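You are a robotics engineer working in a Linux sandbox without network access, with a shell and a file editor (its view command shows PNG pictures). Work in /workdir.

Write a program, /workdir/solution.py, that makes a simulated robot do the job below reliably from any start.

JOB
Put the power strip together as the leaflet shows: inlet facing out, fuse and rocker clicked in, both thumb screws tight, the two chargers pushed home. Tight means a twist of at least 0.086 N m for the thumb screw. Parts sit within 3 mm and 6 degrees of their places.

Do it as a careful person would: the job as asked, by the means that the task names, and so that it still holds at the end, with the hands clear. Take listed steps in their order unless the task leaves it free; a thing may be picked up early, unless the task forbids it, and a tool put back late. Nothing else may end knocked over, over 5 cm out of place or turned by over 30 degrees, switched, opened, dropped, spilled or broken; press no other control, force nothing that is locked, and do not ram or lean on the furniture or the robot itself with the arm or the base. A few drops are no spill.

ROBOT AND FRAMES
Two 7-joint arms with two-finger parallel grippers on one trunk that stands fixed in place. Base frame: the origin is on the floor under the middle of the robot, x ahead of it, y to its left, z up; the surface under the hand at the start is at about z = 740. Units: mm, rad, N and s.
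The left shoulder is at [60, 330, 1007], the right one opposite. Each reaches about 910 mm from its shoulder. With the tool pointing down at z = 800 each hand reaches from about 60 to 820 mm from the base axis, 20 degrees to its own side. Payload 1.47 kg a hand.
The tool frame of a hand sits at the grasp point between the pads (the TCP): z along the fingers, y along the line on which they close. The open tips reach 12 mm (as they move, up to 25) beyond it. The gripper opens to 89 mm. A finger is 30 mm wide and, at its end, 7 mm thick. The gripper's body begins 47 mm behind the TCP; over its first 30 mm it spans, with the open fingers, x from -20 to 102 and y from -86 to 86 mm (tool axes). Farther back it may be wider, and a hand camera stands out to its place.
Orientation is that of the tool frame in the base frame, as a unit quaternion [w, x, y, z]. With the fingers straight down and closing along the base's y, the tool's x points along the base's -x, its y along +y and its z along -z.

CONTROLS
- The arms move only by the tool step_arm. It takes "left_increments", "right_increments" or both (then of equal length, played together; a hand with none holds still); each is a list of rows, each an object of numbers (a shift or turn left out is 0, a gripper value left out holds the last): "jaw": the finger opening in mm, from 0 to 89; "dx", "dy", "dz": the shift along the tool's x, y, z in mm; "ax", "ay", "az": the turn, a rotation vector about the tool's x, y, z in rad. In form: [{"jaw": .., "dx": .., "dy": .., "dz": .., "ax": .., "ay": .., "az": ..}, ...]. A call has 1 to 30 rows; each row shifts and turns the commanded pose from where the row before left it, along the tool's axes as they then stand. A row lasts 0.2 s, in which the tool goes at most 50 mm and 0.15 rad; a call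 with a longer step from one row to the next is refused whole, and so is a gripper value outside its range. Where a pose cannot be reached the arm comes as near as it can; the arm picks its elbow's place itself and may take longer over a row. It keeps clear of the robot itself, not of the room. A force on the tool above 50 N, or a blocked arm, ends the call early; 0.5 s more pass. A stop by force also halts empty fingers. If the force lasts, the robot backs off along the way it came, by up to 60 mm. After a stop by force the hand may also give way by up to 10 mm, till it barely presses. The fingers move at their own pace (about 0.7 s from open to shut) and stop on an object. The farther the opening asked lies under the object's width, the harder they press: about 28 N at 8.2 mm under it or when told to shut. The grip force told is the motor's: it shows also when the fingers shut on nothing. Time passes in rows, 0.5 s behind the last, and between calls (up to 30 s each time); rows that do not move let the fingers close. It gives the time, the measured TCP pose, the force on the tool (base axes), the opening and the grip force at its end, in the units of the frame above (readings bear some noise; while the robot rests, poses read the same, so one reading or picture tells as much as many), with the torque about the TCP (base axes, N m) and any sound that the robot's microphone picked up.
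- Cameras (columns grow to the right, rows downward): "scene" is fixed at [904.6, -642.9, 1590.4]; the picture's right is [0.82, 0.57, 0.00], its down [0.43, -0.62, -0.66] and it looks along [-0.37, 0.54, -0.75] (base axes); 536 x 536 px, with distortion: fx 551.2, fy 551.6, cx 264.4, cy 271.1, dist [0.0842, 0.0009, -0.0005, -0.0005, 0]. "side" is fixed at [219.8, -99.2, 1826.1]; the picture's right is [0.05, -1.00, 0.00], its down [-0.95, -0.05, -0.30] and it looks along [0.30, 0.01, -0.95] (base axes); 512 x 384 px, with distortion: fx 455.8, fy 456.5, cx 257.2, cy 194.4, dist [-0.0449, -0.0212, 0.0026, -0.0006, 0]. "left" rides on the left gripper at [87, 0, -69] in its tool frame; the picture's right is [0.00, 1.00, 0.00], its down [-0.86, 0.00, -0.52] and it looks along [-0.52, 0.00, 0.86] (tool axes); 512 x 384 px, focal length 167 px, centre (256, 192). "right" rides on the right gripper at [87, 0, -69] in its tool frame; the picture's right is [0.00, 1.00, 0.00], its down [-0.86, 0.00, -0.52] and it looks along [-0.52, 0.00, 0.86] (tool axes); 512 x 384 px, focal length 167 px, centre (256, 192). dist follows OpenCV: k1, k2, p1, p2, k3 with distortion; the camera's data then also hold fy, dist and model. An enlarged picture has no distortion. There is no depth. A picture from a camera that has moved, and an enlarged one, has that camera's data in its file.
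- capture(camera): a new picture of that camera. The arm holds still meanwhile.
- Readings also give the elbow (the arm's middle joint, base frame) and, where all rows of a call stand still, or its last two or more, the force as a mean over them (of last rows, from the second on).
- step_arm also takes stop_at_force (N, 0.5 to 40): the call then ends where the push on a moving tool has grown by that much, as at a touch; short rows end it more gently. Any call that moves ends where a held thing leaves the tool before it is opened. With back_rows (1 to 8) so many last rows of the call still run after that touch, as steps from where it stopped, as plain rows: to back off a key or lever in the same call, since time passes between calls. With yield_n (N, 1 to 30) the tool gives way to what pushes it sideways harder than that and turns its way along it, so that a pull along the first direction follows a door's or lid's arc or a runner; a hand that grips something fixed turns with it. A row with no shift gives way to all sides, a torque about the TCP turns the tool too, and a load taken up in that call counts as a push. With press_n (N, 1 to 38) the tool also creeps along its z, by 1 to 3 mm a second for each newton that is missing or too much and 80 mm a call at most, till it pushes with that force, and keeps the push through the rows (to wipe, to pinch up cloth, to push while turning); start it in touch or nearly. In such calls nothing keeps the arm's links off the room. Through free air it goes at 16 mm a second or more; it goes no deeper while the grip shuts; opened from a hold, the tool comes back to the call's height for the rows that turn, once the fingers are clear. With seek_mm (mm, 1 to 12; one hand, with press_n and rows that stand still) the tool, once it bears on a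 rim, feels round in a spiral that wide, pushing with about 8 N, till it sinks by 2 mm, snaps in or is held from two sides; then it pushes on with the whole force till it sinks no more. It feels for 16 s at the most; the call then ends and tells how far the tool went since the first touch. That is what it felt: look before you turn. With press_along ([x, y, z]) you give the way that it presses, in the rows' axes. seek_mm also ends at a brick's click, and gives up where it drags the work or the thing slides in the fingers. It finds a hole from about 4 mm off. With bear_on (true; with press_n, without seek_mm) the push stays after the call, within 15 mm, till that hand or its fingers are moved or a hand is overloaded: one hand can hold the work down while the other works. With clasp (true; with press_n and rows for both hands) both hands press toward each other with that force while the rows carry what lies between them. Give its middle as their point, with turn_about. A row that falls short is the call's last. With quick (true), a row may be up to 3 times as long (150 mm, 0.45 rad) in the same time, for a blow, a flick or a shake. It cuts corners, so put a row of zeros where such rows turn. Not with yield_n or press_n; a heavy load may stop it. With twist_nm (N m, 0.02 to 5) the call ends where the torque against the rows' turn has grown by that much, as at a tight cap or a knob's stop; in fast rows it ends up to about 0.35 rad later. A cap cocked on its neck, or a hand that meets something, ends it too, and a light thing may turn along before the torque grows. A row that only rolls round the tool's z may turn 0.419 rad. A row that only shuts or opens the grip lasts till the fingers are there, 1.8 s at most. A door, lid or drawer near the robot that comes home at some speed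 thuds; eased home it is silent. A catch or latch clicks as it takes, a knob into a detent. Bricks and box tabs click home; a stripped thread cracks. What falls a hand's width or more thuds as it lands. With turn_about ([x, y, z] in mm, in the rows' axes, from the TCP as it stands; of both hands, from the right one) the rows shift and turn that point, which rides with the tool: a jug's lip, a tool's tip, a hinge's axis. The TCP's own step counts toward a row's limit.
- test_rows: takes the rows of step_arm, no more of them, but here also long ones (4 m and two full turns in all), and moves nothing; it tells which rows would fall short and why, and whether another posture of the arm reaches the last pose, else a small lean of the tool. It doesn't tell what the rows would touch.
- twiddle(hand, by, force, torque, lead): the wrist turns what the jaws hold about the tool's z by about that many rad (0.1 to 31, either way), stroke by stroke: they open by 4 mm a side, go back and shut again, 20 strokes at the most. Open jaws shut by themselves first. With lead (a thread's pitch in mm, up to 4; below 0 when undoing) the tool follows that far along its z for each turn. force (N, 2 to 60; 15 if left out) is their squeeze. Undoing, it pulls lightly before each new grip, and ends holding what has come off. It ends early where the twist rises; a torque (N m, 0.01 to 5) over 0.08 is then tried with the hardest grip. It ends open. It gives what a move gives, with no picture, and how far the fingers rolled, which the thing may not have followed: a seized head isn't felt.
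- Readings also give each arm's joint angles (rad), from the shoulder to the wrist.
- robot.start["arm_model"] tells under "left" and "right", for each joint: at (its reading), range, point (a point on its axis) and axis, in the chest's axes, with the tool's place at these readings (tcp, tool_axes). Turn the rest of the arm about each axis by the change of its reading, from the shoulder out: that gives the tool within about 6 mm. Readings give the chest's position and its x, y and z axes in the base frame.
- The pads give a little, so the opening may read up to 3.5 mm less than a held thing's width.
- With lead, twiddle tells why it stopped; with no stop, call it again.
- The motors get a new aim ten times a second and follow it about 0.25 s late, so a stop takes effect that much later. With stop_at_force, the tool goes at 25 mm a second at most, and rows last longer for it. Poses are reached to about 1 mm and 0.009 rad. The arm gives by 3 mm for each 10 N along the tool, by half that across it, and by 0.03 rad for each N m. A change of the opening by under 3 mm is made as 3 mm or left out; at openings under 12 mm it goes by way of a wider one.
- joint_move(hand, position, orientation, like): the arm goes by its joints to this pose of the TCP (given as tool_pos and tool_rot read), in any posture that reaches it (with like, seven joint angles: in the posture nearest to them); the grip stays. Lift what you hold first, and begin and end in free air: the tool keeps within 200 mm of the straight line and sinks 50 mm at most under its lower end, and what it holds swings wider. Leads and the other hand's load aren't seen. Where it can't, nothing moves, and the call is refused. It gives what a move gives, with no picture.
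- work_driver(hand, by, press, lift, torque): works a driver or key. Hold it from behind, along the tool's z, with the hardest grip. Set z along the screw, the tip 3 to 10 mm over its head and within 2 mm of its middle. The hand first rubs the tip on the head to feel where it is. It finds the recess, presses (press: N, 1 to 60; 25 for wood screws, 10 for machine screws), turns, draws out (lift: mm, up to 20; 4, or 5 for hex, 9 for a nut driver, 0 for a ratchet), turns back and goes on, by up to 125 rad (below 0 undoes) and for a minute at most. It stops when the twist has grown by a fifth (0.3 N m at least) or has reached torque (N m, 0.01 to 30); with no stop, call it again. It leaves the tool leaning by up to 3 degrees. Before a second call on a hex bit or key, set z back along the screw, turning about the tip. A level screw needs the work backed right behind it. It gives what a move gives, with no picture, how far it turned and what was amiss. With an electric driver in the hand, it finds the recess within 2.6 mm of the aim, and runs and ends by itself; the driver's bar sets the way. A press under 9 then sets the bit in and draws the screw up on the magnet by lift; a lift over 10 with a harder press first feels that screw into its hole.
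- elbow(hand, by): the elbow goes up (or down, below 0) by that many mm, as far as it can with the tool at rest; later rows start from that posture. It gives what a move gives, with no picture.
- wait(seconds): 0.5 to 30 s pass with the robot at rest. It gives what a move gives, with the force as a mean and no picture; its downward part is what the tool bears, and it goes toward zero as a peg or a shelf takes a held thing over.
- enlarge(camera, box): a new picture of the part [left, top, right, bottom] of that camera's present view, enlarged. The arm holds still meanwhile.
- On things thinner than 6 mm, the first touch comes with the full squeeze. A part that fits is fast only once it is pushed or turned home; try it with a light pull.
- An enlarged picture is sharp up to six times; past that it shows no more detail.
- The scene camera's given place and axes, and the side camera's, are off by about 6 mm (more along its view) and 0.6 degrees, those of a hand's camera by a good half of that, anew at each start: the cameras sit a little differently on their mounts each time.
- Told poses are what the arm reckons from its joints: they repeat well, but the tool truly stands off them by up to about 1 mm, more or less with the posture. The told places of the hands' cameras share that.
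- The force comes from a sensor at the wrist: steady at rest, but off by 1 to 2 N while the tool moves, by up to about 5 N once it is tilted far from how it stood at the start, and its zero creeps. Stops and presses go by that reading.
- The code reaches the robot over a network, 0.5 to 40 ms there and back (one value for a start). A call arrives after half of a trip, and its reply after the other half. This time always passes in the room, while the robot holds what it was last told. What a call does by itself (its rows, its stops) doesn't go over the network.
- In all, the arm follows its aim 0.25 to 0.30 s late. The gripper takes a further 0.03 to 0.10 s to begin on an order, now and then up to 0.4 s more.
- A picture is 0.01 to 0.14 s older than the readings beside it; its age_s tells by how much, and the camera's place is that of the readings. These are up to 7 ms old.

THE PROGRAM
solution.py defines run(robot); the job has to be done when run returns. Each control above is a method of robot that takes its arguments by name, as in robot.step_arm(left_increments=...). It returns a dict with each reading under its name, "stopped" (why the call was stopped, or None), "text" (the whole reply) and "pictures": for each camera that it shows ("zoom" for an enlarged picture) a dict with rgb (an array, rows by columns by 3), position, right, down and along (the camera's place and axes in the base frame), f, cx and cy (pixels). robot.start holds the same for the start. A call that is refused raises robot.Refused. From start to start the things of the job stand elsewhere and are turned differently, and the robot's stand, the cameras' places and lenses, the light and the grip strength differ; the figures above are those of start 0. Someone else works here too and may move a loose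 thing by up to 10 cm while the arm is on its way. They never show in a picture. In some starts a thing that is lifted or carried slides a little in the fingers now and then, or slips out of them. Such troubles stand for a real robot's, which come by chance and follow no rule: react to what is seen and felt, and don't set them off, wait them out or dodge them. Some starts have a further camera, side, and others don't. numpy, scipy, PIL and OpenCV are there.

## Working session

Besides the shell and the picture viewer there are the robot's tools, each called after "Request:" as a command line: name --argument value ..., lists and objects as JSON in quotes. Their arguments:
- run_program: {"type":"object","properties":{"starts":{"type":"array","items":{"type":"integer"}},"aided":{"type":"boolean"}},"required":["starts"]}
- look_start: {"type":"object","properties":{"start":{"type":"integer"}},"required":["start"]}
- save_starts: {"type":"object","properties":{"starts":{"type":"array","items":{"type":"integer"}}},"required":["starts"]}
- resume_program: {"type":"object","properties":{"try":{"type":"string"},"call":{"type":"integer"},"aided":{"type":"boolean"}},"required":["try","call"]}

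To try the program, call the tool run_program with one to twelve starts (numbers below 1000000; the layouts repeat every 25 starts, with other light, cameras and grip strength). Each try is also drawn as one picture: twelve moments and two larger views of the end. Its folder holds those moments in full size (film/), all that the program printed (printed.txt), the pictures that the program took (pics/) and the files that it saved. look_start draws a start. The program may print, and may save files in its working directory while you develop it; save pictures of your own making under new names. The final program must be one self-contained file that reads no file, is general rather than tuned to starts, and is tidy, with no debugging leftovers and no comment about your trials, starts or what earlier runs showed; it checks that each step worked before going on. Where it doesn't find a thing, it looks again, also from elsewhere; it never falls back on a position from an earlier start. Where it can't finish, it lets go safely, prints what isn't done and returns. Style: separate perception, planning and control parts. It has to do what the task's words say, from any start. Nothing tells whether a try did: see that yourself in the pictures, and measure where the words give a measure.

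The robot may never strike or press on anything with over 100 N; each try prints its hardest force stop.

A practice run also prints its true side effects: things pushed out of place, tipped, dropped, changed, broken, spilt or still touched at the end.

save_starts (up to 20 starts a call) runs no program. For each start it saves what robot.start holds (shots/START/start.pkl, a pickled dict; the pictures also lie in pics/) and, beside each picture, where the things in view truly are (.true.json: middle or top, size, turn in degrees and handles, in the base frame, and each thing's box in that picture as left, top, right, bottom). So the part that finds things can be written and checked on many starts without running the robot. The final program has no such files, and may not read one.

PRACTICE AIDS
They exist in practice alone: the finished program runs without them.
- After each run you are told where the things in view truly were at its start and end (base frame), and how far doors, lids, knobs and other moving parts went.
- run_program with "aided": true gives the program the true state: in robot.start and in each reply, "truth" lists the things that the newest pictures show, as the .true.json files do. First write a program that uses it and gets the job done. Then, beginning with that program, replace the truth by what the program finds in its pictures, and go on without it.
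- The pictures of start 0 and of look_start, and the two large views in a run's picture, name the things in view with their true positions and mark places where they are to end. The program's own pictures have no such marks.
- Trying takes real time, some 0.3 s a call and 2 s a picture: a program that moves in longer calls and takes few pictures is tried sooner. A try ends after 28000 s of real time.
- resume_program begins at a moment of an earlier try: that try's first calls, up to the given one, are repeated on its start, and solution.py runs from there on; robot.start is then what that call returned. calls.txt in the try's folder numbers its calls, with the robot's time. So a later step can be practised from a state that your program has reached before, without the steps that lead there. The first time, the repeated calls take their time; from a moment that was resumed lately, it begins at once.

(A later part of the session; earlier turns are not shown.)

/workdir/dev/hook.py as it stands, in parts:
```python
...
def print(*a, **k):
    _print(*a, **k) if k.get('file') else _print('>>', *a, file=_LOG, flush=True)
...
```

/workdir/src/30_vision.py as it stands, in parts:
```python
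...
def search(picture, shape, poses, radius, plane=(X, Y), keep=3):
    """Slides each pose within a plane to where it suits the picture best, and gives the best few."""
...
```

```bash
cd /workdir && cat dev/hook.py dev/ed.py mk.py exp/res.py dev/sm.sh; sed -n 1,400p src/20_parts.py
```

```text
# ---------------------------------------------------------------- dev hooks (never in the final file)
import pickle, time, base64, zlib, traceback, sys
np.set_printoptions(precision=2, suppress=True, linewidth=200)
_LOG = open('log.txt', 'w'); _N = dict(call=0, pic=0, fit=0); _FITS = []
def log(*a): print(*a, file=_LOG, flush=True)
_print = print
def print(*a, **k):
    _print(*a, **k) if k.get('file') else _print('>>', *a, file=_LOG, flush=True)
class Spy:
    def __init__(s, r): s.r = r; s.start = r.start; s.Refused = r.Refused; s.last = r.start
    def __getattr__(s, name):
        f = getattr(s.r, name)
        def g(**k):
            try: r = f(**k)
            except s.Refused as e: log('  REFUSED', name, e); raise
            _N['call'] += 1
            if name == 'enlarge':
                _N['pic'] += 1; r['pictures']['zoom']['n'] = _N['call']; s.truth = r.get('truth'); return r
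            h = k.get('hand') or ('left' if 'left_increments' in k else 'right'); s.last = r
            rows = k.get(h + '_increments', []); opt = {a: (np.round(b, 2).tolist()) for a, b in k.items() if 'increments' not in a and a not in ('hand', 'position', 'orientation', 'like')}
            extra = [l for l in r['text'].split('\n') if l and not l.startswith(('left_', 'right_', 'time_s', 'chest')) and 'joints allow' not in l]
            extra = [l.split('; the commanded')[0].replace('the force on the tool changed by as much as was asked', 'force') for l in extra]
            log(f"  #{_N['call']} t{r['time_s']:.1f} {name[:4]} {h[0]} n{len(rows)} j{rows[0].get('jaw','') if rows else ''}", opt or '', np.array(r[h + '_tool_pos']), 'F', np.array(r[h + '_contact_force']), 'w', r[h + '_grip_width'], r[h + '_finger_force'],
                ('dq %.2f' % np.abs(np.array(k['like']) - r[h + '_joint angles']).max()) if 'like' in k else '', *extra)
            return r
        return g
_pf = Camera.picture_from
def _picture_from(s, raw):
    p = _pf(s, raw); p.n = raw.get('n'); p.hand = s.arm.hand; return p
Camera.picture_from = _picture_from
KINDS = {k.name: k for k in [*COUNTS, LEAFLET]}; _SH = {id(k.shape): k.name for k in KINDS.values()}
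def _overlay(p, shape, T, lab):
    im = p.rgb[:, :, ::-1].copy(); P, uv, n, _ = p.outline(shape, T, 900)
    for u, nn in zip(uv, n): cv2.circle(im, tuple(np.round(u * 8).astype(int)), 7, (0, 255, 0) if p.edge_support(u[None], nn[None], 1.6) > .5 else (0, 0, 255), -1, cv2.LINE_AA, 3)
    cv2.putText(im, lab, (3, 16), 0, .55, (0, 255, 255), 1, cv2.LINE_AA); return im
def _note(who, p, shape, start, e, more=''):
    d = offset(e.pose, start); name = _SH.get(id(shape), '?')
    if 'held' in who: d = np.kron(np.eye(2), p.tool[:3, :3]).T @ d
    log(f'  fit#{p.n} {who} {name} e{e.edges:.2f} c{e.colour:.2f} seen{e.seen:.2f} d', d[:3], d[3:] / DEG, 'at', e.pose[:3, 3], more)
    cv2.imwrite(f'f{p.n:04d}_{who}.jpg', _overlay(p, shape, e.pose, f'{p.n} {who} {e.edges:.2f} {e.colour:.2f}'), [1, 92])
    _FITS.append(dict(n=p.n, who=who, kind=name, start=start, pose=e.pose, tool=p.tool, cam=p.pose, balance=p.balance, hand=p.hand, edges=e.edges, colour=e.colour, opening=_W.arm.opening,
                      obstacles=[(_SH.get(id(a), 'hand'), b, c) for a, b, c in p.obstacles]))
_bf = best_fit; _pl = plainest
def best_fit(p, shape, poses, *a, **k):
    e = _bf(p, shape, poses, *a, **k); who = sys._getframe(1).f_code.co_name; e.src = (p, shape, poses[0])
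    if who == 'locate_seat': _note('locate', p, shape, poses[0], e)
    return e
def plainest(m, *es):
    e = _pl(m, *es); who = sys._getframe(1).f_code.co_name
    if who != 'refit': _note(who.replace('measure_', '').replace('_seat', ''), *es[0].src, e, '/'.join(f'{a.edges:.2f}' for a in es))
    return e
_rf = Scene.refit
def _refit(s, p, kind, pose, r):
    e = _rf(s, p, kind, pose, r)
    if sys._getframe(2).f_code.co_name != 'scan': _note('follow', p, kind.shape, pose, e)
    return e
Scene.refit = _refit
_pt = plan_transfer
def plan_transfer(room, thing, *a, **k):
    t = time.time(); p = _pt(room, thing, *a, **k); ln = lambda T: round(np.arccos(np.clip(-T[2, 2], -1, 1)) / DEG)
    log(f' plan {thing.kind.name}', thing.position, f'{time.time()-t:.1f}s', p and (p.hand, 'w', float(p.grip.width), 'lean', ln(p.source.part @ p.grip.tool), ln(p.target.part @ p.grip.tool), 'cost', round(float(p.cost), 2), p.final, inverse(p.grip.tool)[:3, 3]))
    return p
def save_state(w, tag):
    st = dict(things=[(t.kind.name, t.pose, t.score, t.seat and SEATS.index(t.seat)) for t in w.scene.things], scene={k: v for k, v in vars(w.scene).items() if k not in ('things', 'last_places')}, tag=tag, hand=w.arm.hand, call=_N['call'],
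              arms={h: (a.aim, {k: v for k, v in vars(a.camera).items() if k not in ('robot', 'arm')}) for h, a in w.arms.items()})
    pickle.dump(st, open(f'state_{tag}.pkl', 'wb')); log(f'== state {tag} call {_N["call"]} cpu {time.process_time():.0f}')
def load_state(w, blob):
    st = pickle.loads(zlib.decompress(base64.b64decode(blob))); vars(w.scene).update(st['scene']); w.arm = w.arms[st['hand']]; _N['call'] = st['call']
    w.scene.things = [Thing(KINDS[n], p, s, None if d is None else SEATS[d]) for n, p, s, d in st['things']]
    global FIRST; FIRST = st.get('tag')
    for h, (aim, cam) in st['arms'].items(): w.arms[h].aim = aim; vars(w.arms[h].camera).update(cam)
_wi = Assembler.__init__
def _init(s, r):
    global _W
    _W = s; _wi(s, r)
Assembler.__init__ = _init
_do = Assembler.fill
def _do2(s, seat):
    i = [a is seat for a in SEATS].index(True); k = _N[i] = _N.get(i, -1) + 1; save_state(s, f'{i}' + 'abcdefghijklmnopqrstuvwxyz'[k % 26] * (k > 0)); log('STEP', i, seat.kind.name)
    if i == 0 and not k:
        for h, a in s.arms.items(): log('mount', h, offset(a.camera.in_tool, CAMERA_IN_TOOL) / [1, 1, 1, DEG, DEG, DEG], np.sqrt(np.diag(a.camera.doubt)) / [1, 1, 1, DEG, DEG, DEG])
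        log('table', s.scene.table_low, s.scene.table_high, [(t.kind.name[:6], *t.position.round().astype(int).tolist(), round(float(t.score), 2)) for t in s.scene.things])
    return _do(s, seat)
Assembler.fill = _do2
_ho = Handler.height_over
def _ho2(s, part):
    h = _ho(s, part)
    if sys._getframe(1).f_code.co_name == 'insert' and _N.get('h') != h: log('  high', round(h, 2))
    _N['h'] = h; return h
Handler.height_over = _ho2
_is = inspect_seat
def inspect_seat(*a):
    m = _is(*a); log('  misfit', m and np.array([m.along, m.across, m.high, m.angle / DEG])); return m
_id = Scene.identify
def _id2(s, cam, pic, kind, blob):
    e = _id(s, cam, pic, kind, blob); log(f'  ident#{_N["call"]} {kind.name} e{e.edges:.2f} c{e.colour:.2f} seen{e.seen:.2f} s{e.score:.2f}', e.pose[:3, 3].round(), e.pose[2, :3]); return e
Scene.identify = _id2
_fg = Scene.forget
def _fg2(s, t): log('  FORGET', t.kind.name, t.position.round(), sys._getframe(2).f_code.co_name); _fg(s, t)
Scene.forget = _fg2
_run = run
def main(robot): _run(robot)
def run(robot):
    try: main(Spy(robot))
    except Exception: log(traceback.format_exc()); _print(traceback.format_exc()[-300:])
    pickle.dump(_FITS, open('fits.pkl', 'wb')); save_state(_W, 'end')
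def sub(p,a,b):
    p='/workdir/src/'+p if '/' not in p else p;s=open(p).read();assert s.count(a)==1,(p,s.count(a),a);open(p,'w').write(s.replace(a,b))
def between(p,a,b,new):
    p='/workdir/src/'+p if '/' not in p else p;s=open(p).read();i=s.index(a);j=s.index(b,i+1) if b else len(s);open(p,'w').write(s[:i]+new+s[j:])
#!/usr/bin/env python3
# mk.py final | mk.py dev [exp.py] [state.pkl]
import sys,glob,base64,zlib
s=''.join(open(f).read().rstrip('\n')+'\n\n\n' for f in sorted(glob.glob('/workdir/src/*.py'))).rstrip('\n')+'\n'
if sys.argv[1]=='dev':
    s+=open('/workdir/dev/hook.py').read()
    for a in sys.argv[2:]:
        s+=open(a).read() if a.endswith('.py') else f'\nSTATE={base64.b64encode(zlib.compress(open(a,"rb").read()))!r}\n'
open('/workdir/solution.py','w').write(s);compile(s,'solution.py','exec')
Assembler.prepare=lambda s: load_state(s,STATE)
Assembler.survey=lambda s: None
#!/bin/bash
# short summary of the logs of a run number
for d in /workdir/runs/$1*; do echo "## $(basename $d) $(grep '== state end' $d/log.txt)"; grep -n "^>>\|Error" $d/log.txt | cut -c1-${2:-130}; done
@dataclass(eq=False)
class Kind:
    """A kind of thing. A part's z points up as it is fitted, and its x runs along the strip, away from the inlet."""
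    name: str
    shape: Shape
    colour: str                 # the one it is spotted by
    rests: tuple = (Z,)         # which of its directions may point up when it lies free, the likeliest first
    symmetry: int = 1           # how many turns about its z leave it as it was
    pinches: tuple = ()
    reversible: bool = False    # whether it is the same upside down
    self_righting: tuple = ()   # directions that may point up when it is let go, for it then falls upright

    @cached_property
    def twins(self):
        turns = [turn(Z * 2 * np.pi * k / self.symmetry) for k in range(self.symmetry)]
        return np.array([frame(t) for t in turns + [t @ turn(np.pi * X) for t in turns if self.reversible]])


def pinches(x, y, z, axes, drawback=0.1):
    """Boxes whose opposite faces the pads may take, each with the axis across them and a cost; the last axis is worst."""
    return tuple((box(x, y, z, ""), "xyz".index(axis), drawback * (axis == axes[-1])) for axis in axes)


def charger(colour):
    solids = [box(12.8, 18, (2, 32), colour, bevel=3.8), rod(0, 0, 17.9, (-15.2, 2), colour, bevel=1.0),
              *mirrored(Y, rod(0, 9.5, 2, (-32, -15.2), "steel", bevel=0.8))]
    return Kind(colour + " charger", Shape(solids), colour, (unit(X - 0.176 * Z), Y, -Z), 2,
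                pinches(9, 18, (5, 29), "y") + pinches(12.8, 14, (5, 29), "x") + pinches(1.5, 9.5, 32, "z", 1.5))


TABLE = 740
FLOOR = 6
SOCKETS = (-30, 16, 62, 108)
POSTS = (-126, 145)
ROUND = 24

BASE = Kind("base", Shape([
    box(178, 47, (-7, 0), "wood"), *mirrored(X, box((160, 172), 20, (0, 8), "wood")),
    *mirrored(X, *mirrored(Y, box((100, 150), (29.2, 41), (0, 8), "wood"))),
    box(160, 29, (0, FLOOR), "white"), box((-160, -157), 22.55, (FLOOR, 12), "white"),
    box((153.7, 160), 22.55, (FLOOR, 12), "white"), box((153.7, 156.3), 22.55, (12, 16.2), "white"),
    box((-132.05, -130.5), 15.7, (FLOOR, 12.4), "white"),
    box(around(-76, 13.7), 17.7, (FLOOR, 13.1), "white"), box(around(-76, 11.5), 15.5, (FLOOR, 13.1), "", hollow=True),
    box((-56.65, -54.45), 15.3, (FLOOR, 11.2), "white"), box((132.45, 134.65), 15.3, (FLOOR, 11.2), "white"),
    *(solid for x in POSTS for solid in (rod(x, 0, 4.2, (FLOOR, 30.3), "white"), rod(x, 0, 4.2, (30.3, 42), "yellow"),
                                         rod(x, 0, 2.2, (31, 42), "", hollow=True))),
    *mirrored(Y, box(160, (22.55, 29), (FLOOR, 12), "white"), box(156.3, (22.55, 25.4), (12, 16.2), "white"),
              box((-156.3, -153.7), (16.2, 22.55), (12, 16.2), "white"),
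              box((-157, -132.05), (13.5, 15.7), (FLOOR, 12.4), "white"),
              box((-54.45, 132.45), (3.6, 5.5), (FLOOR, 11.2), "white"),
              box((-54.45, 132.45), (13.45, 15.3), (FLOOR, 11.2), "white"),
              *(box(around(x, 1.5), (15.3, 22.55), (FLOOR, 13.1), "white") for x in range(-53, 132, 46)),
              box(around(-104, 5.9), around(12, 2.85), (FLOOR, 21.4), "yellow"),
              box(around(-104, 3.9), around(12, 2.85), (16.8, 21.4), "", hollow=True),
              box(around(-104, 4), (16.6, 18.5), (FLOOR, 20.1), "white"))], 2.5), "white")
RACK = Kind("rack", Shape([
    box(100, 104, (0, 8), "wood"), box((-100, -44), 104, (8, 22.5), "wood"),
    *mirrored(Y, *(box(around(x + side, 2.25), around(76, 7.9), (8, 12.2), "wood")
                   for x in (-10, 34, 80) for side in (-6.65, 6.65)))], 2.5), "wood")
CRADLE = Kind("cradle", Shape([box(14, 11, (0, 9.7), "wood"), *mirrored(X, box((3.9, 14), 11, (9.7, 12), "wood"))]),
              "wood", symmetry=2)
LEAFLET = Kind("leaflet", Shape([box((0, 20), 220, (0, 330), "white")], 7), "white")
LEAFLET_LEAN = 20 * DEG

BAR = Kind("earth bar", Shape([box(93, 3, (-9.5, -6.5), "copper"), box(6.75, 1.3, (-6.5, 9.5), "copper")]), "copper",
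           (Z, unit(Y - 0.105 * Z)), 2, pinches(6.75, 1.3, (-6.5, 9.5), "xy", 1.5), self_righting=(unit(Z + 0.58 * Y),))
RAIL = Kind("rail", Shape([box(93, 3.45, (-10, -7), "yellow"),
                           *mirrored(X, *(box((x + 2.7 * side, x + 4.25 * side), 3.45, (-7, 10), "yellow")
                                          for x in (23, 69) for side in (1, -1)))]), "yellow",
            (Z, Y), 2, pinches(around(23, 4.25), 3.45, (-7, 10), "xy", 1.5))
FUSE = Kind("fuse", Shape([rod(0, 0, 2.85, 10, "white"), *mirrored(Z, rod(0, 0, 3.15, (10, 16), "steel"))], 1), "white",
            (X,), ROUND, pinches(0.5, 3.15, 16, "y", 3) + pinches(2.5, 2.5, 16, "z"), reversible=True)
SWITCH = Kind("switch block", Shape([box(10.85, 14.85, (-19, 13.2), "blue"), box(2.93, 4.9, (13.2, 19), "white")]), "blue",
              (Z, X, Y), 2, pinches(11, 15, (-19, 13.2), "xy"))
INLET = Kind("inlet", Shape([box(11.86, 12.87, 12.5, "black")],
                            printed_outline=[(x, y, 12.52) for x, y in (
                                (-8.3, 0), (1, 7.6), (1, 2.85), (8.3, 2.85), (8.3, -2.85), (1, -2.85), (1, -7.6))]),
             "black", (Z, -Z, X, -X, Y, -Y), 1, pinches(12, 13, 12.5, "xy"))
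CUP = Kind("socket cup", Shape([box(20.82, 21.82, (2, 18), "grey"), rod(0, 0, 19, (5.8, 18), "", hollow=True),
                                *mirrored(Y, rod(0, 9.5, 2.83, (2, 5.8), "", hollow=True),
                                          box(20.82, (19, 21.82), (-18, 2), "grey"))]), "grey",
           (Z, X, Y, -Z), 2, pinches(21, 22, 18, "y") + pinches(21, 22, (2, 18), "x"))
COVER = Kind("cover", Shape([box(160, 29, 16.5, "white"), box(157, 26, (-16.5, 14), "", hollow=True),
                             box(around(-76, 9.6), 13.8, (14, 16.5), "", hollow=True),
                             *(rod(x, 0, 2.5, (14, 16.5), "", hollow=True) for x in POSTS),
                             *(rod(x, 0, 19.2, (14, 16.5), "", hollow=True) for x in SOCKETS)], 2.5), "white",
             pinches=pinches(16, 29, 16.5, "y"))
ROCKER = Kind("rocker", Shape([box(8.84, 12.84, (-8, -1.7), "red"), box(8.62, 12.62, (-1.7, 7.65), "red")]), "red",
              (Z, X, Y, -Z), 2, pinches(9, 13, 8, "xy"))
SCREW = Kind("thumb screw", Shape([rod(0, 0, 8.89, (0.96, 11.04), "black"), rod(0, 0, 7.92, (0, 12), "black"),
                                   rod(0, 0, 1.9, (-12.2, 0), "steel", bevel=0.9)], 1), "black",
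             (X, -Z), ROUND, pinches(1.5, 9, (1, 11), "y") + pinches(1.5, 1.5, 12, "z"))
GREEN_CHARGER, YELLOW_CHARGER = charger("green"), charger("yellow")

WIDEST = 89
FINGER_AXES = frame(np.array([X, Z, -Y]).T)
CAMERA_IN_TOOL = frame(turn(-31.13 * DEG * Y) @ turn(90 * DEG * Z), (87, 0, -69))


def fingertip(opening):
    """How far the tips reach past the TCP: the fingers swing on links."""
    return np.sqrt(55 ** 2 - (opening / 2 - 9.035) ** 2) - 30.04


def plate(half, end, radius, z):
    """A layer of a finger, with its two rounded corners."""
    return [box(half, (end - 39, end - radius), z, "black"), box(half - radius, (end - radius, end), z, "black"),
            *mirrored(X, rod(half - radius, end - radius, radius, z, "black"))]


def finger_shape(opening):
    """Both fingers as the camera sees them, in FINGER_AXES."""
    tip, face = fingertip(opening), opening / 2
    return Shape(mirrored(Z, *plate(14.62, tip - 1.49, 2.8, (face, face + 2)),
                          *plate(15.86, tip, 4.16, (face + 2, face + 6.93)),
                          *plate(7.8, tip - 8.35, 5.6, (face + 6.93, face + 13.9))))


@lru_cache(maxsize=None)
def hand_shape(shut, opened, with_camera=True):
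    """The room that a hand takes while it goes between two openings, in FINGER_AXES."""
    tip, back, inner, outer = fingertip(shut), fingertip(opened), shut / 2, opened / 2
    camera = [box((70, 103), (-102, -60), 17, "black"), box((38, 70), (-128, -90), 8, "black")] if with_camera else []
    return Shape([*mirrored(Z, *plate(15.9, tip, 4.2, (inner, outer + 7)),
                            box(8, (back - 40, tip - 8), (inner, outer + 14), "black"),
                            box(14, (back - 53, tip - 38), (inner, outer + 24), "black"),
                            box(14, (back - 95, tip - 53), (6, outer + 42), "black")),
                  box(24, (-80, -46), 54, "white"), box(38, (-200, -80), 54, "white"),
                  box((-57, -30), (-122, -79), 17, "black"), *camera])


def hand_outline(shut, opened):
    """The points of a hand that stand out, in the tool's axes."""
    tip, back, side = fingertip(shut), fingertip(opened), opened / 2
    return np.vstack([list(itertools.product(xs, (y, -y), (z,))) for xs, y, z in (
        ((-12.5, 12.5), side + 7, tip), ((-15.9, 15.9), side + 7, tip - 2.3), ((-14, 14), side + 24, tip - 38),
        ((-14, 14), side + 42, back - 53), ((-24, 24), 54, -46), ((-38, 38), 54, -80), ((-38, 38), 54, -200),
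        ((-57,), 17, -79), ((-57,), 17, -122), ((70, 103), 17, -60), ((103,), 17, -102))])
```

```bash
cd /workdir && grep -n "class Estimate" -A 28 src/30_vision.py; grep -n "class Camera" -A 200 src/30_vision.py | cut -d- -f2- | head -120
```

```text
25:class Estimate:
26-    """A pose, the covariance of a nudge of it, and how well the picture bears it out (0 to 1)."""
27-    pose: np.ndarray
28-    covariance: np.ndarray
29-    edges: float = 0.0
30-    colour: float = 0.0
31-    seen: float = 0.0
32-
33-    @property
34-    def score(self):
35-        return self.edges * (0.25 + 0.75 * self.colour)
36-
37-    @property
38-    def plausible(self):
39-        """Whether it will do for a thing that is expected there; glare and shade may take much of its colour."""
40-        return self.score > 0.3 or (self.edges > 0.55 and self.colour > 0.15)
41-
42-
43-def covariance_of(shift, degrees):
44-    return np.diag(np.r_[np.ones(3) * shift, np.ones(3) * degrees * DEG] ** 2)
45-
46-
47-class Picture:
48-    """A hand camera's picture, its geometry, and the edges and colours in it."""
49-
50-    def __init__(self, raw, tool, camera_in_tool, balance):
51-        self.rgb, self.balance = np.ascontiguousarray(raw["rgb"]), balance
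52-        self.size = np.array(self.rgb.shape[1::-1])
53-        self.focal, self.centre = raw["f"], np.array([raw["cx"], raw["cy"]]) - 0.5
250:class Camera:
    """A hand's camera. It learns its place on the hand from pictures of the fingers."""

    def __init__(self, robot, arm):
        self.robot, self.arm = robot, arm
        self.in_tool, self.doubt = CAMERA_IN_TOOL, covariance_of(6, 0.6)
        self.told_offsets, self.last_tool = [], None
        self.balance = np.ones(3, np.float32)

    def picture_from(self, raw):
        """The told place of the camera is steadier than the tool's readings, so the tool's pose is taken from it."""
        axes = Rotation.from_matrix(np.array([raw["right"], raw["down"], raw["along"]]).T).as_matrix()
        told = frame(axes, raw["position"])
        self.told_offsets.append(offset(inverse(self.arm.pose) @ told, CAMERA_IN_TOOL))
        tool = told @ inverse(nudged(CAMERA_IN_TOOL, np.median(self.told_offsets, 0)))
        picture, self.last_tool = Picture(raw, tool, self.in_tool, self.balance), tool
        opening = round(self.arm.opening)
        picture.obstacles = [(hand_shape(opening, opening, with_camera=False), tool @ FINGER_AXES, 0.6)]
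        return picture

    def _enlarge(self, centre, zoom):
        half = np.array([256, 192]) / zoom
        centre = np.clip(centre, half, (512, 384) - half)
        reply = self.robot.enlarge(camera=self.arm.hand, box=np.r_[centre - half, centre + half].tolist())
        return reply["pictures"]["zoom"]

    def picture(self, centre, zoom):
        return self.picture_from(self._enlarge(centre, zoom))

    def panorama(self):
        """The view ahead of the fingers, put together from four enlarged pictures."""
        tiles = [[self._enlarge((column, row), 256 / 88) for column in (168, 344)] for row in (66, 198)]
        rgb = np.vstack([np.hstack([tile["rgb"] for tile in row]) for row in tiles])
        return self.picture_from({**tiles[0][0], "rgb": rgb})

    def faces(self, point):
        x, y, z = carry(inverse(self.arm.pose @ self.in_tool), point)
        return abs(x) < 1.3 * z and -1.05 * z < y < 0.7 * z

    def picture_of(self, points, margin, least_zoom=1.0):
        """A picture as large as will hold the points, with a margin in mm around them."""
        local = carry(inverse(self.arm.pose @ self.in_tool), np.reshape(points, (-1, 3)))
        scale = 167.4 / np.maximum(local[:, 2:], 20)
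        low = np.maximum(((local[:, :2] - margin) * scale).min(0), (-256, -192))
        high = np.minimum(((local[:, :2] + margin) * scale).max(0), (256, 120))
        zoom = np.clip(((512, 384) / np.maximum(high - low, 1)).min(), least_zoom, 6)
        return self.picture((low + high) / 2 + (256, 192), zoom)

    def learn_colours(self, picture):
        """Takes the table, the commonest greenish colour, as the reference."""
        pixels = picture.smooth[::3, ::3].reshape(-1, 3)
        tints = np.log((pixels[:, ::2] + 6) / (pixels[:, 1:2] + 6))
        greenish = (tints.sum(1) < -0.25) & (tints.max(1) < -0.03)
        self.balance = TABLE_RGB / np.median(pixels[greenish], 0)

    def learn_place(self, picture):
        """Corrects the camera's place by where the fingers show. Tells whether they were made out."""
        shape, expected = finger_shape(self.arm.opening), picture.tool @ FINGER_AXES
        picture.obstacles = []
        axes = np.kron(np.eye(2), picture.tool[:3, :3])
        prior = Estimate(expected, axes @ self.doubt @ axes.T)
        leeway = min(2.5 * np.sqrt(self.doubt[:3, :3].trace()), 12)
        poses = [shifted(expected, depth * picture.pose[:3, 2]) for depth in spread(-leeway, leeway, 2)]
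        seen = max((fit(picture, shape, pose, prior)
                    for pose in search(picture, shape, poses, leeway, picture.pose[:3, :2].T)),
                   key=lambda estimate: estimate.edges, default=prior)
        if seen.edges < 0.3:
            return False
        self.in_tool = FINGER_AXES @ inverse(seen.pose) @ picture.pose
        self.doubt = axes.T @ seen.covariance @ axes
        return True

    def study_fingers(self):
        """Refines the camera's place by pictures of the fingertips: of each alone, once it is roughly known."""
        tip = corners_of(box(16, around(self.arm.opening / 2 + 5, 6), around(fingertip(self.arm.opening) - 8, 8), ""))
        tips = [tip, tip * [1, -1, 1]]
        for points in tips if self.doubt[:3, :3].trace() < 4 and self.arm.opening > 20 else [np.vstack(tips)]:
            self.learn_place(self.picture_of(carry(self.arm.pose, points), 2 + np.sqrt(self.doubt[:3, :3].trace())))
```

```bash
cd /workdir && cat src/60_plan.py
```

```text
LEAST_PLAY = 5
STOP_COST = 1.5
PAD_HALF_WIDTH, PAD_INSET = 15, 1.5


@dataclass
class Grip:
    """The tool's pose in a part's axes, the part's width between the pads, and how poor the hold is."""
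    tool: np.ndarray
    width: float
    cost: float

    def opening(self, play=LEAST_PLAY):
        return max(self.width + play, 12)


def grips_on_pinch(kind, pinch, axis):
    """Grips on two opposite faces: from all round, shallow and deep, and with the pads' middles or their sides."""
    middle, half = (pinch.low + pinch.high) / 2, (pinch.high - pinch.low) / 2
    across, width = np.eye(3)[axis], 2 * half[axis]
    face = np.array(list(itertools.product(*([0] if i == axis else spread(-half[i], half[i], 1) for i in range(3)))))
    hand = hand_shape(round(width) + 2, round(width) + LEAST_PLAY)
    approaches = [*turns(across, np.arange(24) * 15 * DEG) @ np.roll(across, 1),
                  *(-up for up in kind.rests if up @ across == 0 and np.abs(up).max() < 1)]
    for ahead, flip in itertools.product(approaches, (1,) if kind.symmetry == ROUND and axis < 2 else (1, -1)):
        axes = np.array([np.cross(flip * across, ahead), flip * across, ahead]).T
        sideways, _, deep = (face @ axes).T
        for reach, slide in itertools.product((3, 5, 7, 9, 12, 15, 18, 22, 26), (0, 6, -6, 11, -11, 14, -14)):
            tip = deep.min() + reach
            inset = np.minimum(PAD_HALF_WIDTH - np.abs(sideways - slide), tip - PAD_INSET - deep)
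            touched = face[inset > 0]
            tool = frame(axes, middle + axes @ (slide, 0, tip - fingertip(width)))
            if len(touched) > 3 and hand.gap_to(carry(inverse(tool @ FINGER_AXES), kind.shape.points), 1) > 0.3:
                lever = length(np.cross(touched.mean(0) + middle, across))
                cost = (2.5 + 0.1 * lever) / length(touched.std(0)) + 2 / inset.max() + 0.025 * abs(slide)
                yield Grip(tool, width, cost)


class Grips:
    """Grips, with their tool poses, their costs and the corners of their hands as arrays."""

    def __init__(self, grips):
        self.each = grips
        self.tools, self.costs = np.array([grip.tool for grip in grips]), np.float32([grip.cost for grip in grips])
        self.outlines = np.array([carry(grip.tool, hand_outline(grip.width, grip.opening())) for grip in grips])


@lru_cache(maxsize=None)
def grips_of(kind):
    return Grips([replace(grip, cost=grip.cost + drawback) for pinch, axis, drawback in kind.pinches
                  for grip in grips_on_pinch(kind, pinch, axis) if grip.cost < 4])


@dataclass
class Hold:
    """A part's pose and the posture of the arm that holds it there."""
    part: np.ndarray
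    joints: np.ndarray


@dataclass
class Transfer:
    """One carry of a part: which hand takes it how, where from and where to, and the cost of its whole route."""
    hand: str
    grip: Grip
    source: Hold
    target: Hold
    cost: float
    final: bool


class Placement:
    """A part at a pose, and what it costs either hand to hold it there by each grip.

    The costs begin as estimates and are worked out in full only for the grips that come into question."""
    ALLOWANCE = 0.4

    def __init__(self, room, kind, pose, grips, lean_weight=0.6):
        self.room, self.grips, self.joints = room, grips, {}
        twins = pose @ kind.twins
        self.twins = twins[(np.abs(twins[:, 2, :3] @ grips.tools[:, :3, 1].T) < 0.55).any(1)]
        tools = self.twins[:, None] @ grips.tools
        lean, cant = np.arccos(np.clip(-tools[..., 2, 2], -1, 1)), np.abs(tools[..., 2, 1])
        height = (grips.outlines @ self.twins[:, 2, :3].T).min(1).T + pose[2, 3] - TABLE
        costs = np.where((height > 0.1) & (lean < 92 * DEG) & (cant < 0.55), grips.costs / 2, np.inf)
        costs += lean_weight * lean ** 2 + 3 * cant + 0.6 / np.clip(height, 1, 4) + room.misgivings(tools)
        flanges = tools[..., :3, 3] - WRIST_TO_TCP[2] * tools[..., :3, 2]
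        self.costs = self.ALLOWANCE + np.float32([
            costs + np.interp(length(flanges - SHOULDERS[hand]), (660, 725), (0, 0.3), right=np.inf) for hand in HANDS])
        self.lowest = self.costs.min(1, initial=np.inf)

    def work_out(self, hand, twin, index):
        grip = self.grips.each[index]
        tool = self.twins[twin] @ grip.tool
        gap, joints, cost = self.room.gap(tool, grip.width, grip.opening()), None, np.inf
        if gap > 0.2:
            joints, cost = self.room.posture(HANDS[hand], tool)
        else:
            self.costs[:, twin, index] = np.inf
        self.joints[hand, twin, index] = joints
        self.costs[hand, twin, index] += cost + closeness(gap) - self.ALLOWANCE
        self.lowest[:, index] = self.costs[:, :, index].min(1)

    def hold(self, hand, index):
        """The cheapest way for a hand to hold the part by a grip, or None if its cost had to be worked out first."""
        key = hand, self.costs[hand, :, index].argmin(), index
        return Hold(self.twins[key[1]], self.joints[key]) if key in self.joints else self.work_out(*key)


def closeness(gap):
    """The cost of passing things so closely."""
    return 2.5 / (gap + 0.3) - 0.39


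def cheapest_route(source, stops, targets, limit):
    """The first carry of the cheapest route to one of the targets, by way of any of the stops."""
    nodes = [source, *targets, *stops]
    lowest = np.array([node.lowest.ravel() for node in nodes])
    links = np.array([(row + lowest).min(1) for row in lowest], float)
    while targets:
        costs, before = dijkstra(links + STOP_COST, indices=0, return_predecessors=True)
        route = [1 + costs[1:1 + len(targets)].argmin()]
        if costs[route[0]] - STOP_COST >= limit:
            break
        while route[0]:
            route.insert(0, before[route[0]])
        keys = [(node, *divmod((lowest[a] + lowest[b]).argmin(), len(source.grips.each)))
                for a, b in itertools.pairwise(route) for node in (a, b)]
        changed = next((node for node, hand, index in [keys[-1], *keys] if not nodes[node].hold(hand, index)), None)
        if changed is None:
            _, hand, index = keys[0]
            return Transfer(HANDS[hand], source.grips.each[index], source.hold(hand, index),
                            nodes[route[1]].hold(hand, index), costs[route[-1]] - STOP_COST, len(route) == 2)
        lowest[changed] = nodes[changed].lowest.ravel()
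        links[changed] = links[:, changed] = (lowest[changed] + lowest).min(1)
    return None


def bare_spots(room, outline, drawbacks=None):
    """Places on the table for the middle of an outline, the best first: with room around it, and close to it."""
    places, middle = room.places[::4, ::4][room.elbow_room[::4, ::4] > 25], outline.mean(0)[:2]
    space = np.minimum(room.elbow_room[room.cells(places[:, None] + outline[:, :2] - middle)].min(1), 55)
    costs = drawbacks(places) if drawbacks else 0.1 * length(places - middle)
    costs = costs + sum(30 * (length(places - tool[:2, 3]) < 50) for tool in room.scene.setbacks)
    return places[np.argsort(costs - space + 1e3 * (space < 15))]


def table_stops(room, kind, near, grips):
    """Free places to put a part down, in each way that it can lie: close to a point, and where both hands reach."""
    def reaches(places):
        return np.array([length(places - SHOULDERS[hand][:2]) for hand in HANDS])

    wishes = (lambda places: 0.1 * np.abs(reaches(places).min(0) - 480) + 0.03 * length(places - near[:2]),
              lambda places: 0.15 * np.maximum(reaches(places).max(0), 560))
    stops = []
    for up, yaw in itertools.product(kind.rests + kind.self_righting, np.arange(12) * 30 * DEG):
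        if abs(up[2]) < 1 or yaw < 1.99 * np.pi / kind.symmetry:
            rotation = turn(yaw * Z) @ turn(aligning(up, Z))
            outline = kind.shape.points[some_of(len(kind.shape.points), 80)] @ rotation.T
            for place in {tuple(bare_spots(room, outline, wish)[0] - outline.mean(0)[:2]) for wish in wishes}:
                stops.append(Placement(room, kind, resting(kind, rotation, place, TABLE), grips))
    return stops


def plan_transfer(scene, thing, goal=None):
    """The next carry that brings a part toward a goal pose or, if there is none, out of the way.

    A part that no hand reaches squarely is taken askew, as if it were tipped toward the robot."""
    room, kind, grips = Room(scene, [thing]), thing.kind, grips_of(thing.kind)
    source, direct = Placement(room, kind, thing.pose, grips), None
    if goal is not None:
        target = Placement(room, kind, goal, grips, lean_weight=1.0)
        direct = cheapest_route(source, [], [target], 9)
        if direct and direct.cost < 5:
            return direct
    stops = table_stops(room, kind, thing.position, grips)
    axis = max([*thing.pose[:3, :3].T, *-thing.pose[:3, :3].T], key=lambda direction: -direction[1])
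    for tip in (0, 10, 15, 20, 25):
        source = Placement(room, kind, swung(thing.pose, tip * DEG * axis, thing.position), grips) if tip else source
        best = cheapest_route(source, *(([], stops) if goal is None else (stops, [target])), direct.cost if direct else 30)
        if best or direct:
            return replace(best, final=best.final and goal is not None) if best else direct
    return None


def best_hold(placements, hand, limit):
    """The best hold at one of these placements for a hand that has its part already, and so only one grip."""
    key = HANDS.index(hand), 0
    while (best := min(placements, key=lambda placement: placement.lowest[key])).lowest[key] < limit:
        if hold := best.hold(*key):
            return hold
    return None


def revise_transfer(scene, held, transfer, goal):
    """The carry as it can still be made if the part has come to sit otherwise in the fingers, or None."""
    room, kind, grip = Room(scene, [held.thing]), held.thing.kind, replace(transfer.grip, tool=inverse(held.pose))
    tips = corners_of(box(16, grip.width / 2, around(fingertip(grip.width), 1), ""))
    if length(carry(grip.tool, tips) - carry(transfer.grip.tool, tips)).max() < 2:
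        return transfer
    grips = Grips([replace(grip, cost=0)])
    for pose, limit in ((goal, 9 if transfer.final else 3), (transfer.target.part, 9)):
        if pose is not None and (hold := best_hold([Placement(room, kind, pose, grips)], transfer.hand, limit)):
            return replace(transfer, grip=grip, target=hold, final=pose is goal)
    hold = best_hold(table_stops(room, kind, held.thing.position, grips), transfer.hand, 9)
    return hold and replace(transfer, grip=grip, target=hold, final=False)


def plan_fetch(scene, things, goal):
    """The thing to take next and its carry: the handiest of these things, or else one that lies in their way."""
    neighbours = sorted((other for other in scene.things if other.loose and other not in things),
                        key=lambda other: min(other.distance_to(thing.position) for thing in things))
    for candidates, aim in [(things, goal), *(([other], None) for other in neighbours[:2])]:
        plans = [(thing, transfer) for thing in candidates if (transfer := plan_transfer(scene, thing, aim))]
        if plans:
            return min(plans, key=lambda plan: plan[1].cost)
    return None, None


def plan_touch(room, busy_hand, spot, opening, most_lean, yaws=12):
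    """The hand, the tool's pose and the posture for bringing the fingertips down on a spot.

    The fingers close along the spot's y, or one of so many directions spread evenly from there."""
    options, point = [], spot[:3, 3]
    for hand, lean, yaw in itertools.product(HANDS, np.arange(0, most_lean + 0.01, 5 * DEG), np.arange(yaws) / yaws):
        rotation = turn((2 * np.pi * yaw + heading(spot[:3, 0])) * Z) @ FINGERS_DOWN
        axis = unit(np.cross(Z, SHOULDERS[hand] - point))
        rotation = turn(lean * max([*rotation.T, *-rotation.T], key=axis.dot)) @ rotation
        tips = hand_outline(opening, opening) @ rotation.T
        tool = frame(rotation, point - tips[tips[:, 2] < tips[:, 2].min() + 0.5].mean(0))
        joints, cost = room.posture(hand, tool)
        cost += 4 * lean + 20 * abs(rotation[2, 0]) + 0.3 * (hand != busy_hand) + room.misgivings(tool)
        if cost < np.inf:
            options.append((cost + closeness(room.gap(tool, opening, opening)), hand, tool, joints))
    return min(options, key=lambda option: option[0])[1:] if options else None
```

```bash
cd /workdir && cat runs/016*/log.txt runs/015*/log.txt 2>/dev/null | grep " follow " | python3 -c "
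import sys,re,collections
d=collections.defaultdict(list)
for l in sys.stdin:
    m=re.search(r'follow (.*) e([\d.-]+) c([\d.]+)',l); e,c=float(m[2]),float(m[3]); d[m[1]].append(round(100*e*(.25+.75*c)))
for k,v in d.items(): v=sorted(v); print(k,len(v),v[:8],v[len(v)//2])
"; cat dev/mock.py | head -120
```

```text
base 25 [36, 37, 37, 38, 39, 39, 39, 39] 44
rack 8 [78, 78, 79, 79, 79, 79, 81, 81] 79
yellow charger 30 [22, 31, 57, 59, 61, 61, 62, 63] 66
switch block 16 [0, 72, 79, 80, 81, 83, 87, 87] 88
rail 26 [42, 43, 76, 77, 78, 79, 81, 82] 85
earth bar 22 [67, 71, 74, 74, 76, 77, 78, 82] 89
inlet 73 [0, 0, 1, 2, 15, 18, 20, 20] 54
cradle 8 [83, 84, 84, 84, 85, 85, 85, 87] 85
thumb screw 169 [14, 17, 17, 18, 19, 19, 19, 21] 33
fuse 74 [22, 23, 23, 23, 23, 23, 23, 23] 49
cover 34 [20, 22, 23, 26, 32, 34, 34, 34] 85
green charger 24 [54, 54, 56, 56, 57, 57, 58, 61] 66
rocker 15 [61, 71, 72, 73, 74, 75, 82, 85] 85
socket cup 65 [31, 35, 35, 35, 36, 36, 36, 40] 84
# logic test: fake arm, perception replaced by beliefs, random faults.  mock.py start faultrate [seed]
import sys;_a=sys.argv[1:];__name__='x';exec(open('/workdir/dev/t_plan.py').read())
ST,RATE=int(_a[0]),float(_a[1]);rng=np.random.default_rng(int(_a[2]) if len(_a)>2 else 0);bad=lambda k=1:rng.random()<RATE*k
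class R:
    class Refused(Exception):pass
    def __init__(s):
        s.T={h:frame(FINGERS_DOWN,(400,y,1000)) for h,y in zip(HANDS,(250,-250))};s.q={h:postures(h,s.T[h])[0][postures(h,s.T[h])[1].argmin()] for h in HANDS};s.w=dict(left=88.8,right=88.8);s.start=s.rep();s.n=0
    def rep(s,stopped=None,text=''):
        d=dict(stopped=stopped,text=text)
        for h in HANDS: d.update({h+'_tool_pos':s.T[h][:3,3].tolist(),h+'_tool_rot':np.roll(Rotation.from_matrix(s.T[h][:3,:3]).as_quat(),1).tolist(),h+'_joint angles':s.q[h].tolist(),h+'_contact_force':[0,0,0],h+'_grip_width':s.w[h]})
        return d
    def step_arm(s,**k):
        h='left' if 'left_increments' in k else 'right';rows=k[h+'_increments'];assert 0<len(rows)<=30;json.dumps(k)
        for r in rows:
            v=np.array([r[a] for a in('dx','dy','dz','ax','ay','az')]);assert length(v[:3])<50 and length(v[3:])<.15
            s.T[h]=s.T[h]@frame(turn(v[3:]),v[:3])
            if 'jaw' in r: assert 0<=r['jaw']<=89;s.w[h]=r['jaw'] or (0 if bad() else G.pop('w',0))
        q=postures(h,s.T[h])[0]
        if len(q): s.q[h]=q[length(q-s.q[h]).argmin()]
        if W.held and bad(.15): s.w[h]=0;return s.rep('left')
        return s.rep('force' if 'stop_at_force' in k and bad() else None,'heard: snap' if k.get('press_n',0)>20 and not bad(8) else '')
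    def joint_move(s,hand,position,orientation,like):
        if bad(.3): raise s.Refused('no')
        s.q[hand]=np.array(like);s.T[hand]=arm_at(hand,s.q[hand][None])[0][0];return s.rep()
    def twiddle(s,**k): json.dumps(k);return s.rep('the torque asked for' if rng.random()<.4 else None)
    def enlarge(s,camera,box):
        assert box[0]>=-1e-6 and box[1]>=-1e-6 and box[2]<=512+1e-6 and box[3]<=384+1e-6,box
        C=s.T[camera]@CAMERA_IN_TOOL;z=512/(box[2]-box[0])
        return dict(pictures=dict(zoom=dict(rgb=np.zeros((384,512,3),'u1')+np.uint8(TABLE_RGB),position=C[:3,3],right=C[:3,0],down=C[:3,1],along=C[:3,2],f=167.4*z,cx=(256-box[0])*z,cy=(192-box[1])*z)))
G={}
def fit(p,sh,pose,prior,*a,**k): return Estimate(pose,prior.covariance,.9,.9,1.)
def best_fit(p,sh,poses,radius,cov,*a,**k): return Estimate(nudged(poses[0],rng.normal(size=6)*[.25,.25,.1,.002,.002,.002]*(8 if bad() and sh is not BASE.shape else 1)),cov,.9,.9,1.)
def plainest(m,*e): return replace(e[0],edges=.1) if bad() else e[0]
Camera.study_fingers=lambda s:None;REF=load(ST)
def lt(s,p): s.table_low,s.table_high=REF.table_low,REF.table_high
Scene.learn_table=lt
def scan(s,cam,*a,**k):
    for t in REF.things:
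        if len(s.of_kind(t.kind))<COUNTS.get(t.kind,1) and not bad(3) and all(length(o.position-t.position)>9 for o in s.of_kind(t.kind)): s.things.append(Thing(t.kind,t.pose,t.score))
Scene.scan=scan;_p=Handler.pick
def pick(s,t,tr): G['w']=tr.grip.width;return _p(s,t,tr)
Handler.pick=pick;_i=Body.__init__
def init(s,r):
    global W;W=s;_i(s,r)
Body.__init__=init;msgs=[];_print=print;print=msgs.append
t0=time.time()
try: run(R())
finally: _print(ST,f'{time.time()-t0:.0f}s',len(msgs),sorted({m.split(': ',1)[-1][-28:] for m in msgs[:-1]}),msgs[-1:])
```

```bash
cd /workdir && cat runs/016*/log.txt | python3 -c "
import sys,re,collections
d=collections.defaultdict(list);L=sys.stdin.read().split('\n')
for l,n in zip(L,L[1:]):
    m=re.search(r' follow (.*) e([\d.-]+) c([\d.]+)',l)
    if m and 'ident' not in n: e,c=float(m[2]),float(m[3]); d[m[1]].append((round(100*e*(.25+.75*c)),round(100*e)))
for k,v in d.items(): v=sorted(v); print(k,len(v),v[:7],v[len(v)//2])
"; grep -h "^table" runs/016*/log.txt | sed 's/, -\?[0-9]*, -\?[0-9]*, [0-9]*,//g; s/[()'"'"']//g' | cut -c1-420
```

```text
earth bar 7 [(74, 91), (74, 94), (76, 95), (78, 96), (82, 82), (89, 89), (89, 93)] (78, 96)
thumb screw 11 [(55, 81), (58, 63), (58, 88), (59, 65), (59, 77), (67, 79), (71, 79)] (67, 79)
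rail 8 [(76, 89), (79, 86), (81, 81), (84, 84), (85, 85), (87, 87), (88, 88)] (85, 85)
inlet 17 [(0, 0), (0, 0), (1, 5), (2, 7), (23, 27), (33, 35), (33, 37)] (44, 48)
fuse 6 [(49, 59), (52, 76), (59, 65), (70, 74), (72, 83), (75, 82)] (70, 74)
yellow charger 8 [(57, 64), (59, 65), (76, 81), (77, 77), (77, 85), (77, 90), (78, 80)] (77, 85)
switch block 7 [(72, 88), (81, 88), (83, 88), (87, 92), (88, 91), (90, 93), (92, 95)] (87, 92)
socket cup 20 [(36, 36), (74, 75), (76, 87), (78, 79), (80, 80), (81, 82), (81, 84)] (84, 84)
cover 11 [(32, 74), (65, 68), (65, 92), (71, 97), (72, 90), (74, 94), (85, 89)] (74, 94)
rocker 6 [(61, 71), (71, 71), (72, 72), (73, 82), (74, 74), (75, 75)] (73, 82)
green charger 4 [(73, 75), (74, 77), (83, 88), (86, 88)] (83, 88)
table [ 380.87 -731.95] [1095.71  574.41] [rack 0.78, yellow 0.8, switch 0.91, rail 0.9, earth  0.71, inlet 0.73, cradle 0.84, green  0.61, rail 0.93, rocker 0.82, thumb  0.69, thumb  0.75, base 0.71, cover 0.96, socket 0.94, socket 0.96, socket 0.91, fuse 0.64, socket 0.94, leafle 1.0]
table [ 231.81 -735.33] [940.67 583.82] [rack 0.76, switch 0.9, rail 0.87, earth  0.72, cradle 0.87, thumb  0.75, yellow 0.64, rail 0.86, rocker 0.84, thumb  0.72, base 0.77, cover 0.95, socket 0.87, socket 0.96, socket 0.96, socket 0.94, green  0.76, fuse 0.74, inlet 0.65, leafle 1.0]
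table [ 472.37 -628.67] [1159.6   669.49] [rack 0.77, switch 0.92, rail 0.83, earth  0.83, cradle 0.84, yellow 0.72, rail 0.82, thumb  0.71, thumb  0.54, cover 0.91, socket 0.85, socket 0.83, socket 0.91, socket 0.87, green  0.84, rocker 0.85, base 0.71, inlet 0.67, fuse 0.64, leafle 1.0]
table [ 382.17 -677.35] [1077.52  621.12] [rack 0.78, green  0.74, switch 0.93, rail 0.75, rail 0.87, rocker 0.89, cradle 0.84, earth  0.98, thumb  0.72, base 0.74, cover 0.96, socket 0.96, socket 0.57, socket 0.87, socket 0.94, yellow 0.68, fuse 0.68, inlet 0.83, thumb  0.54, leafle 1.0]
```

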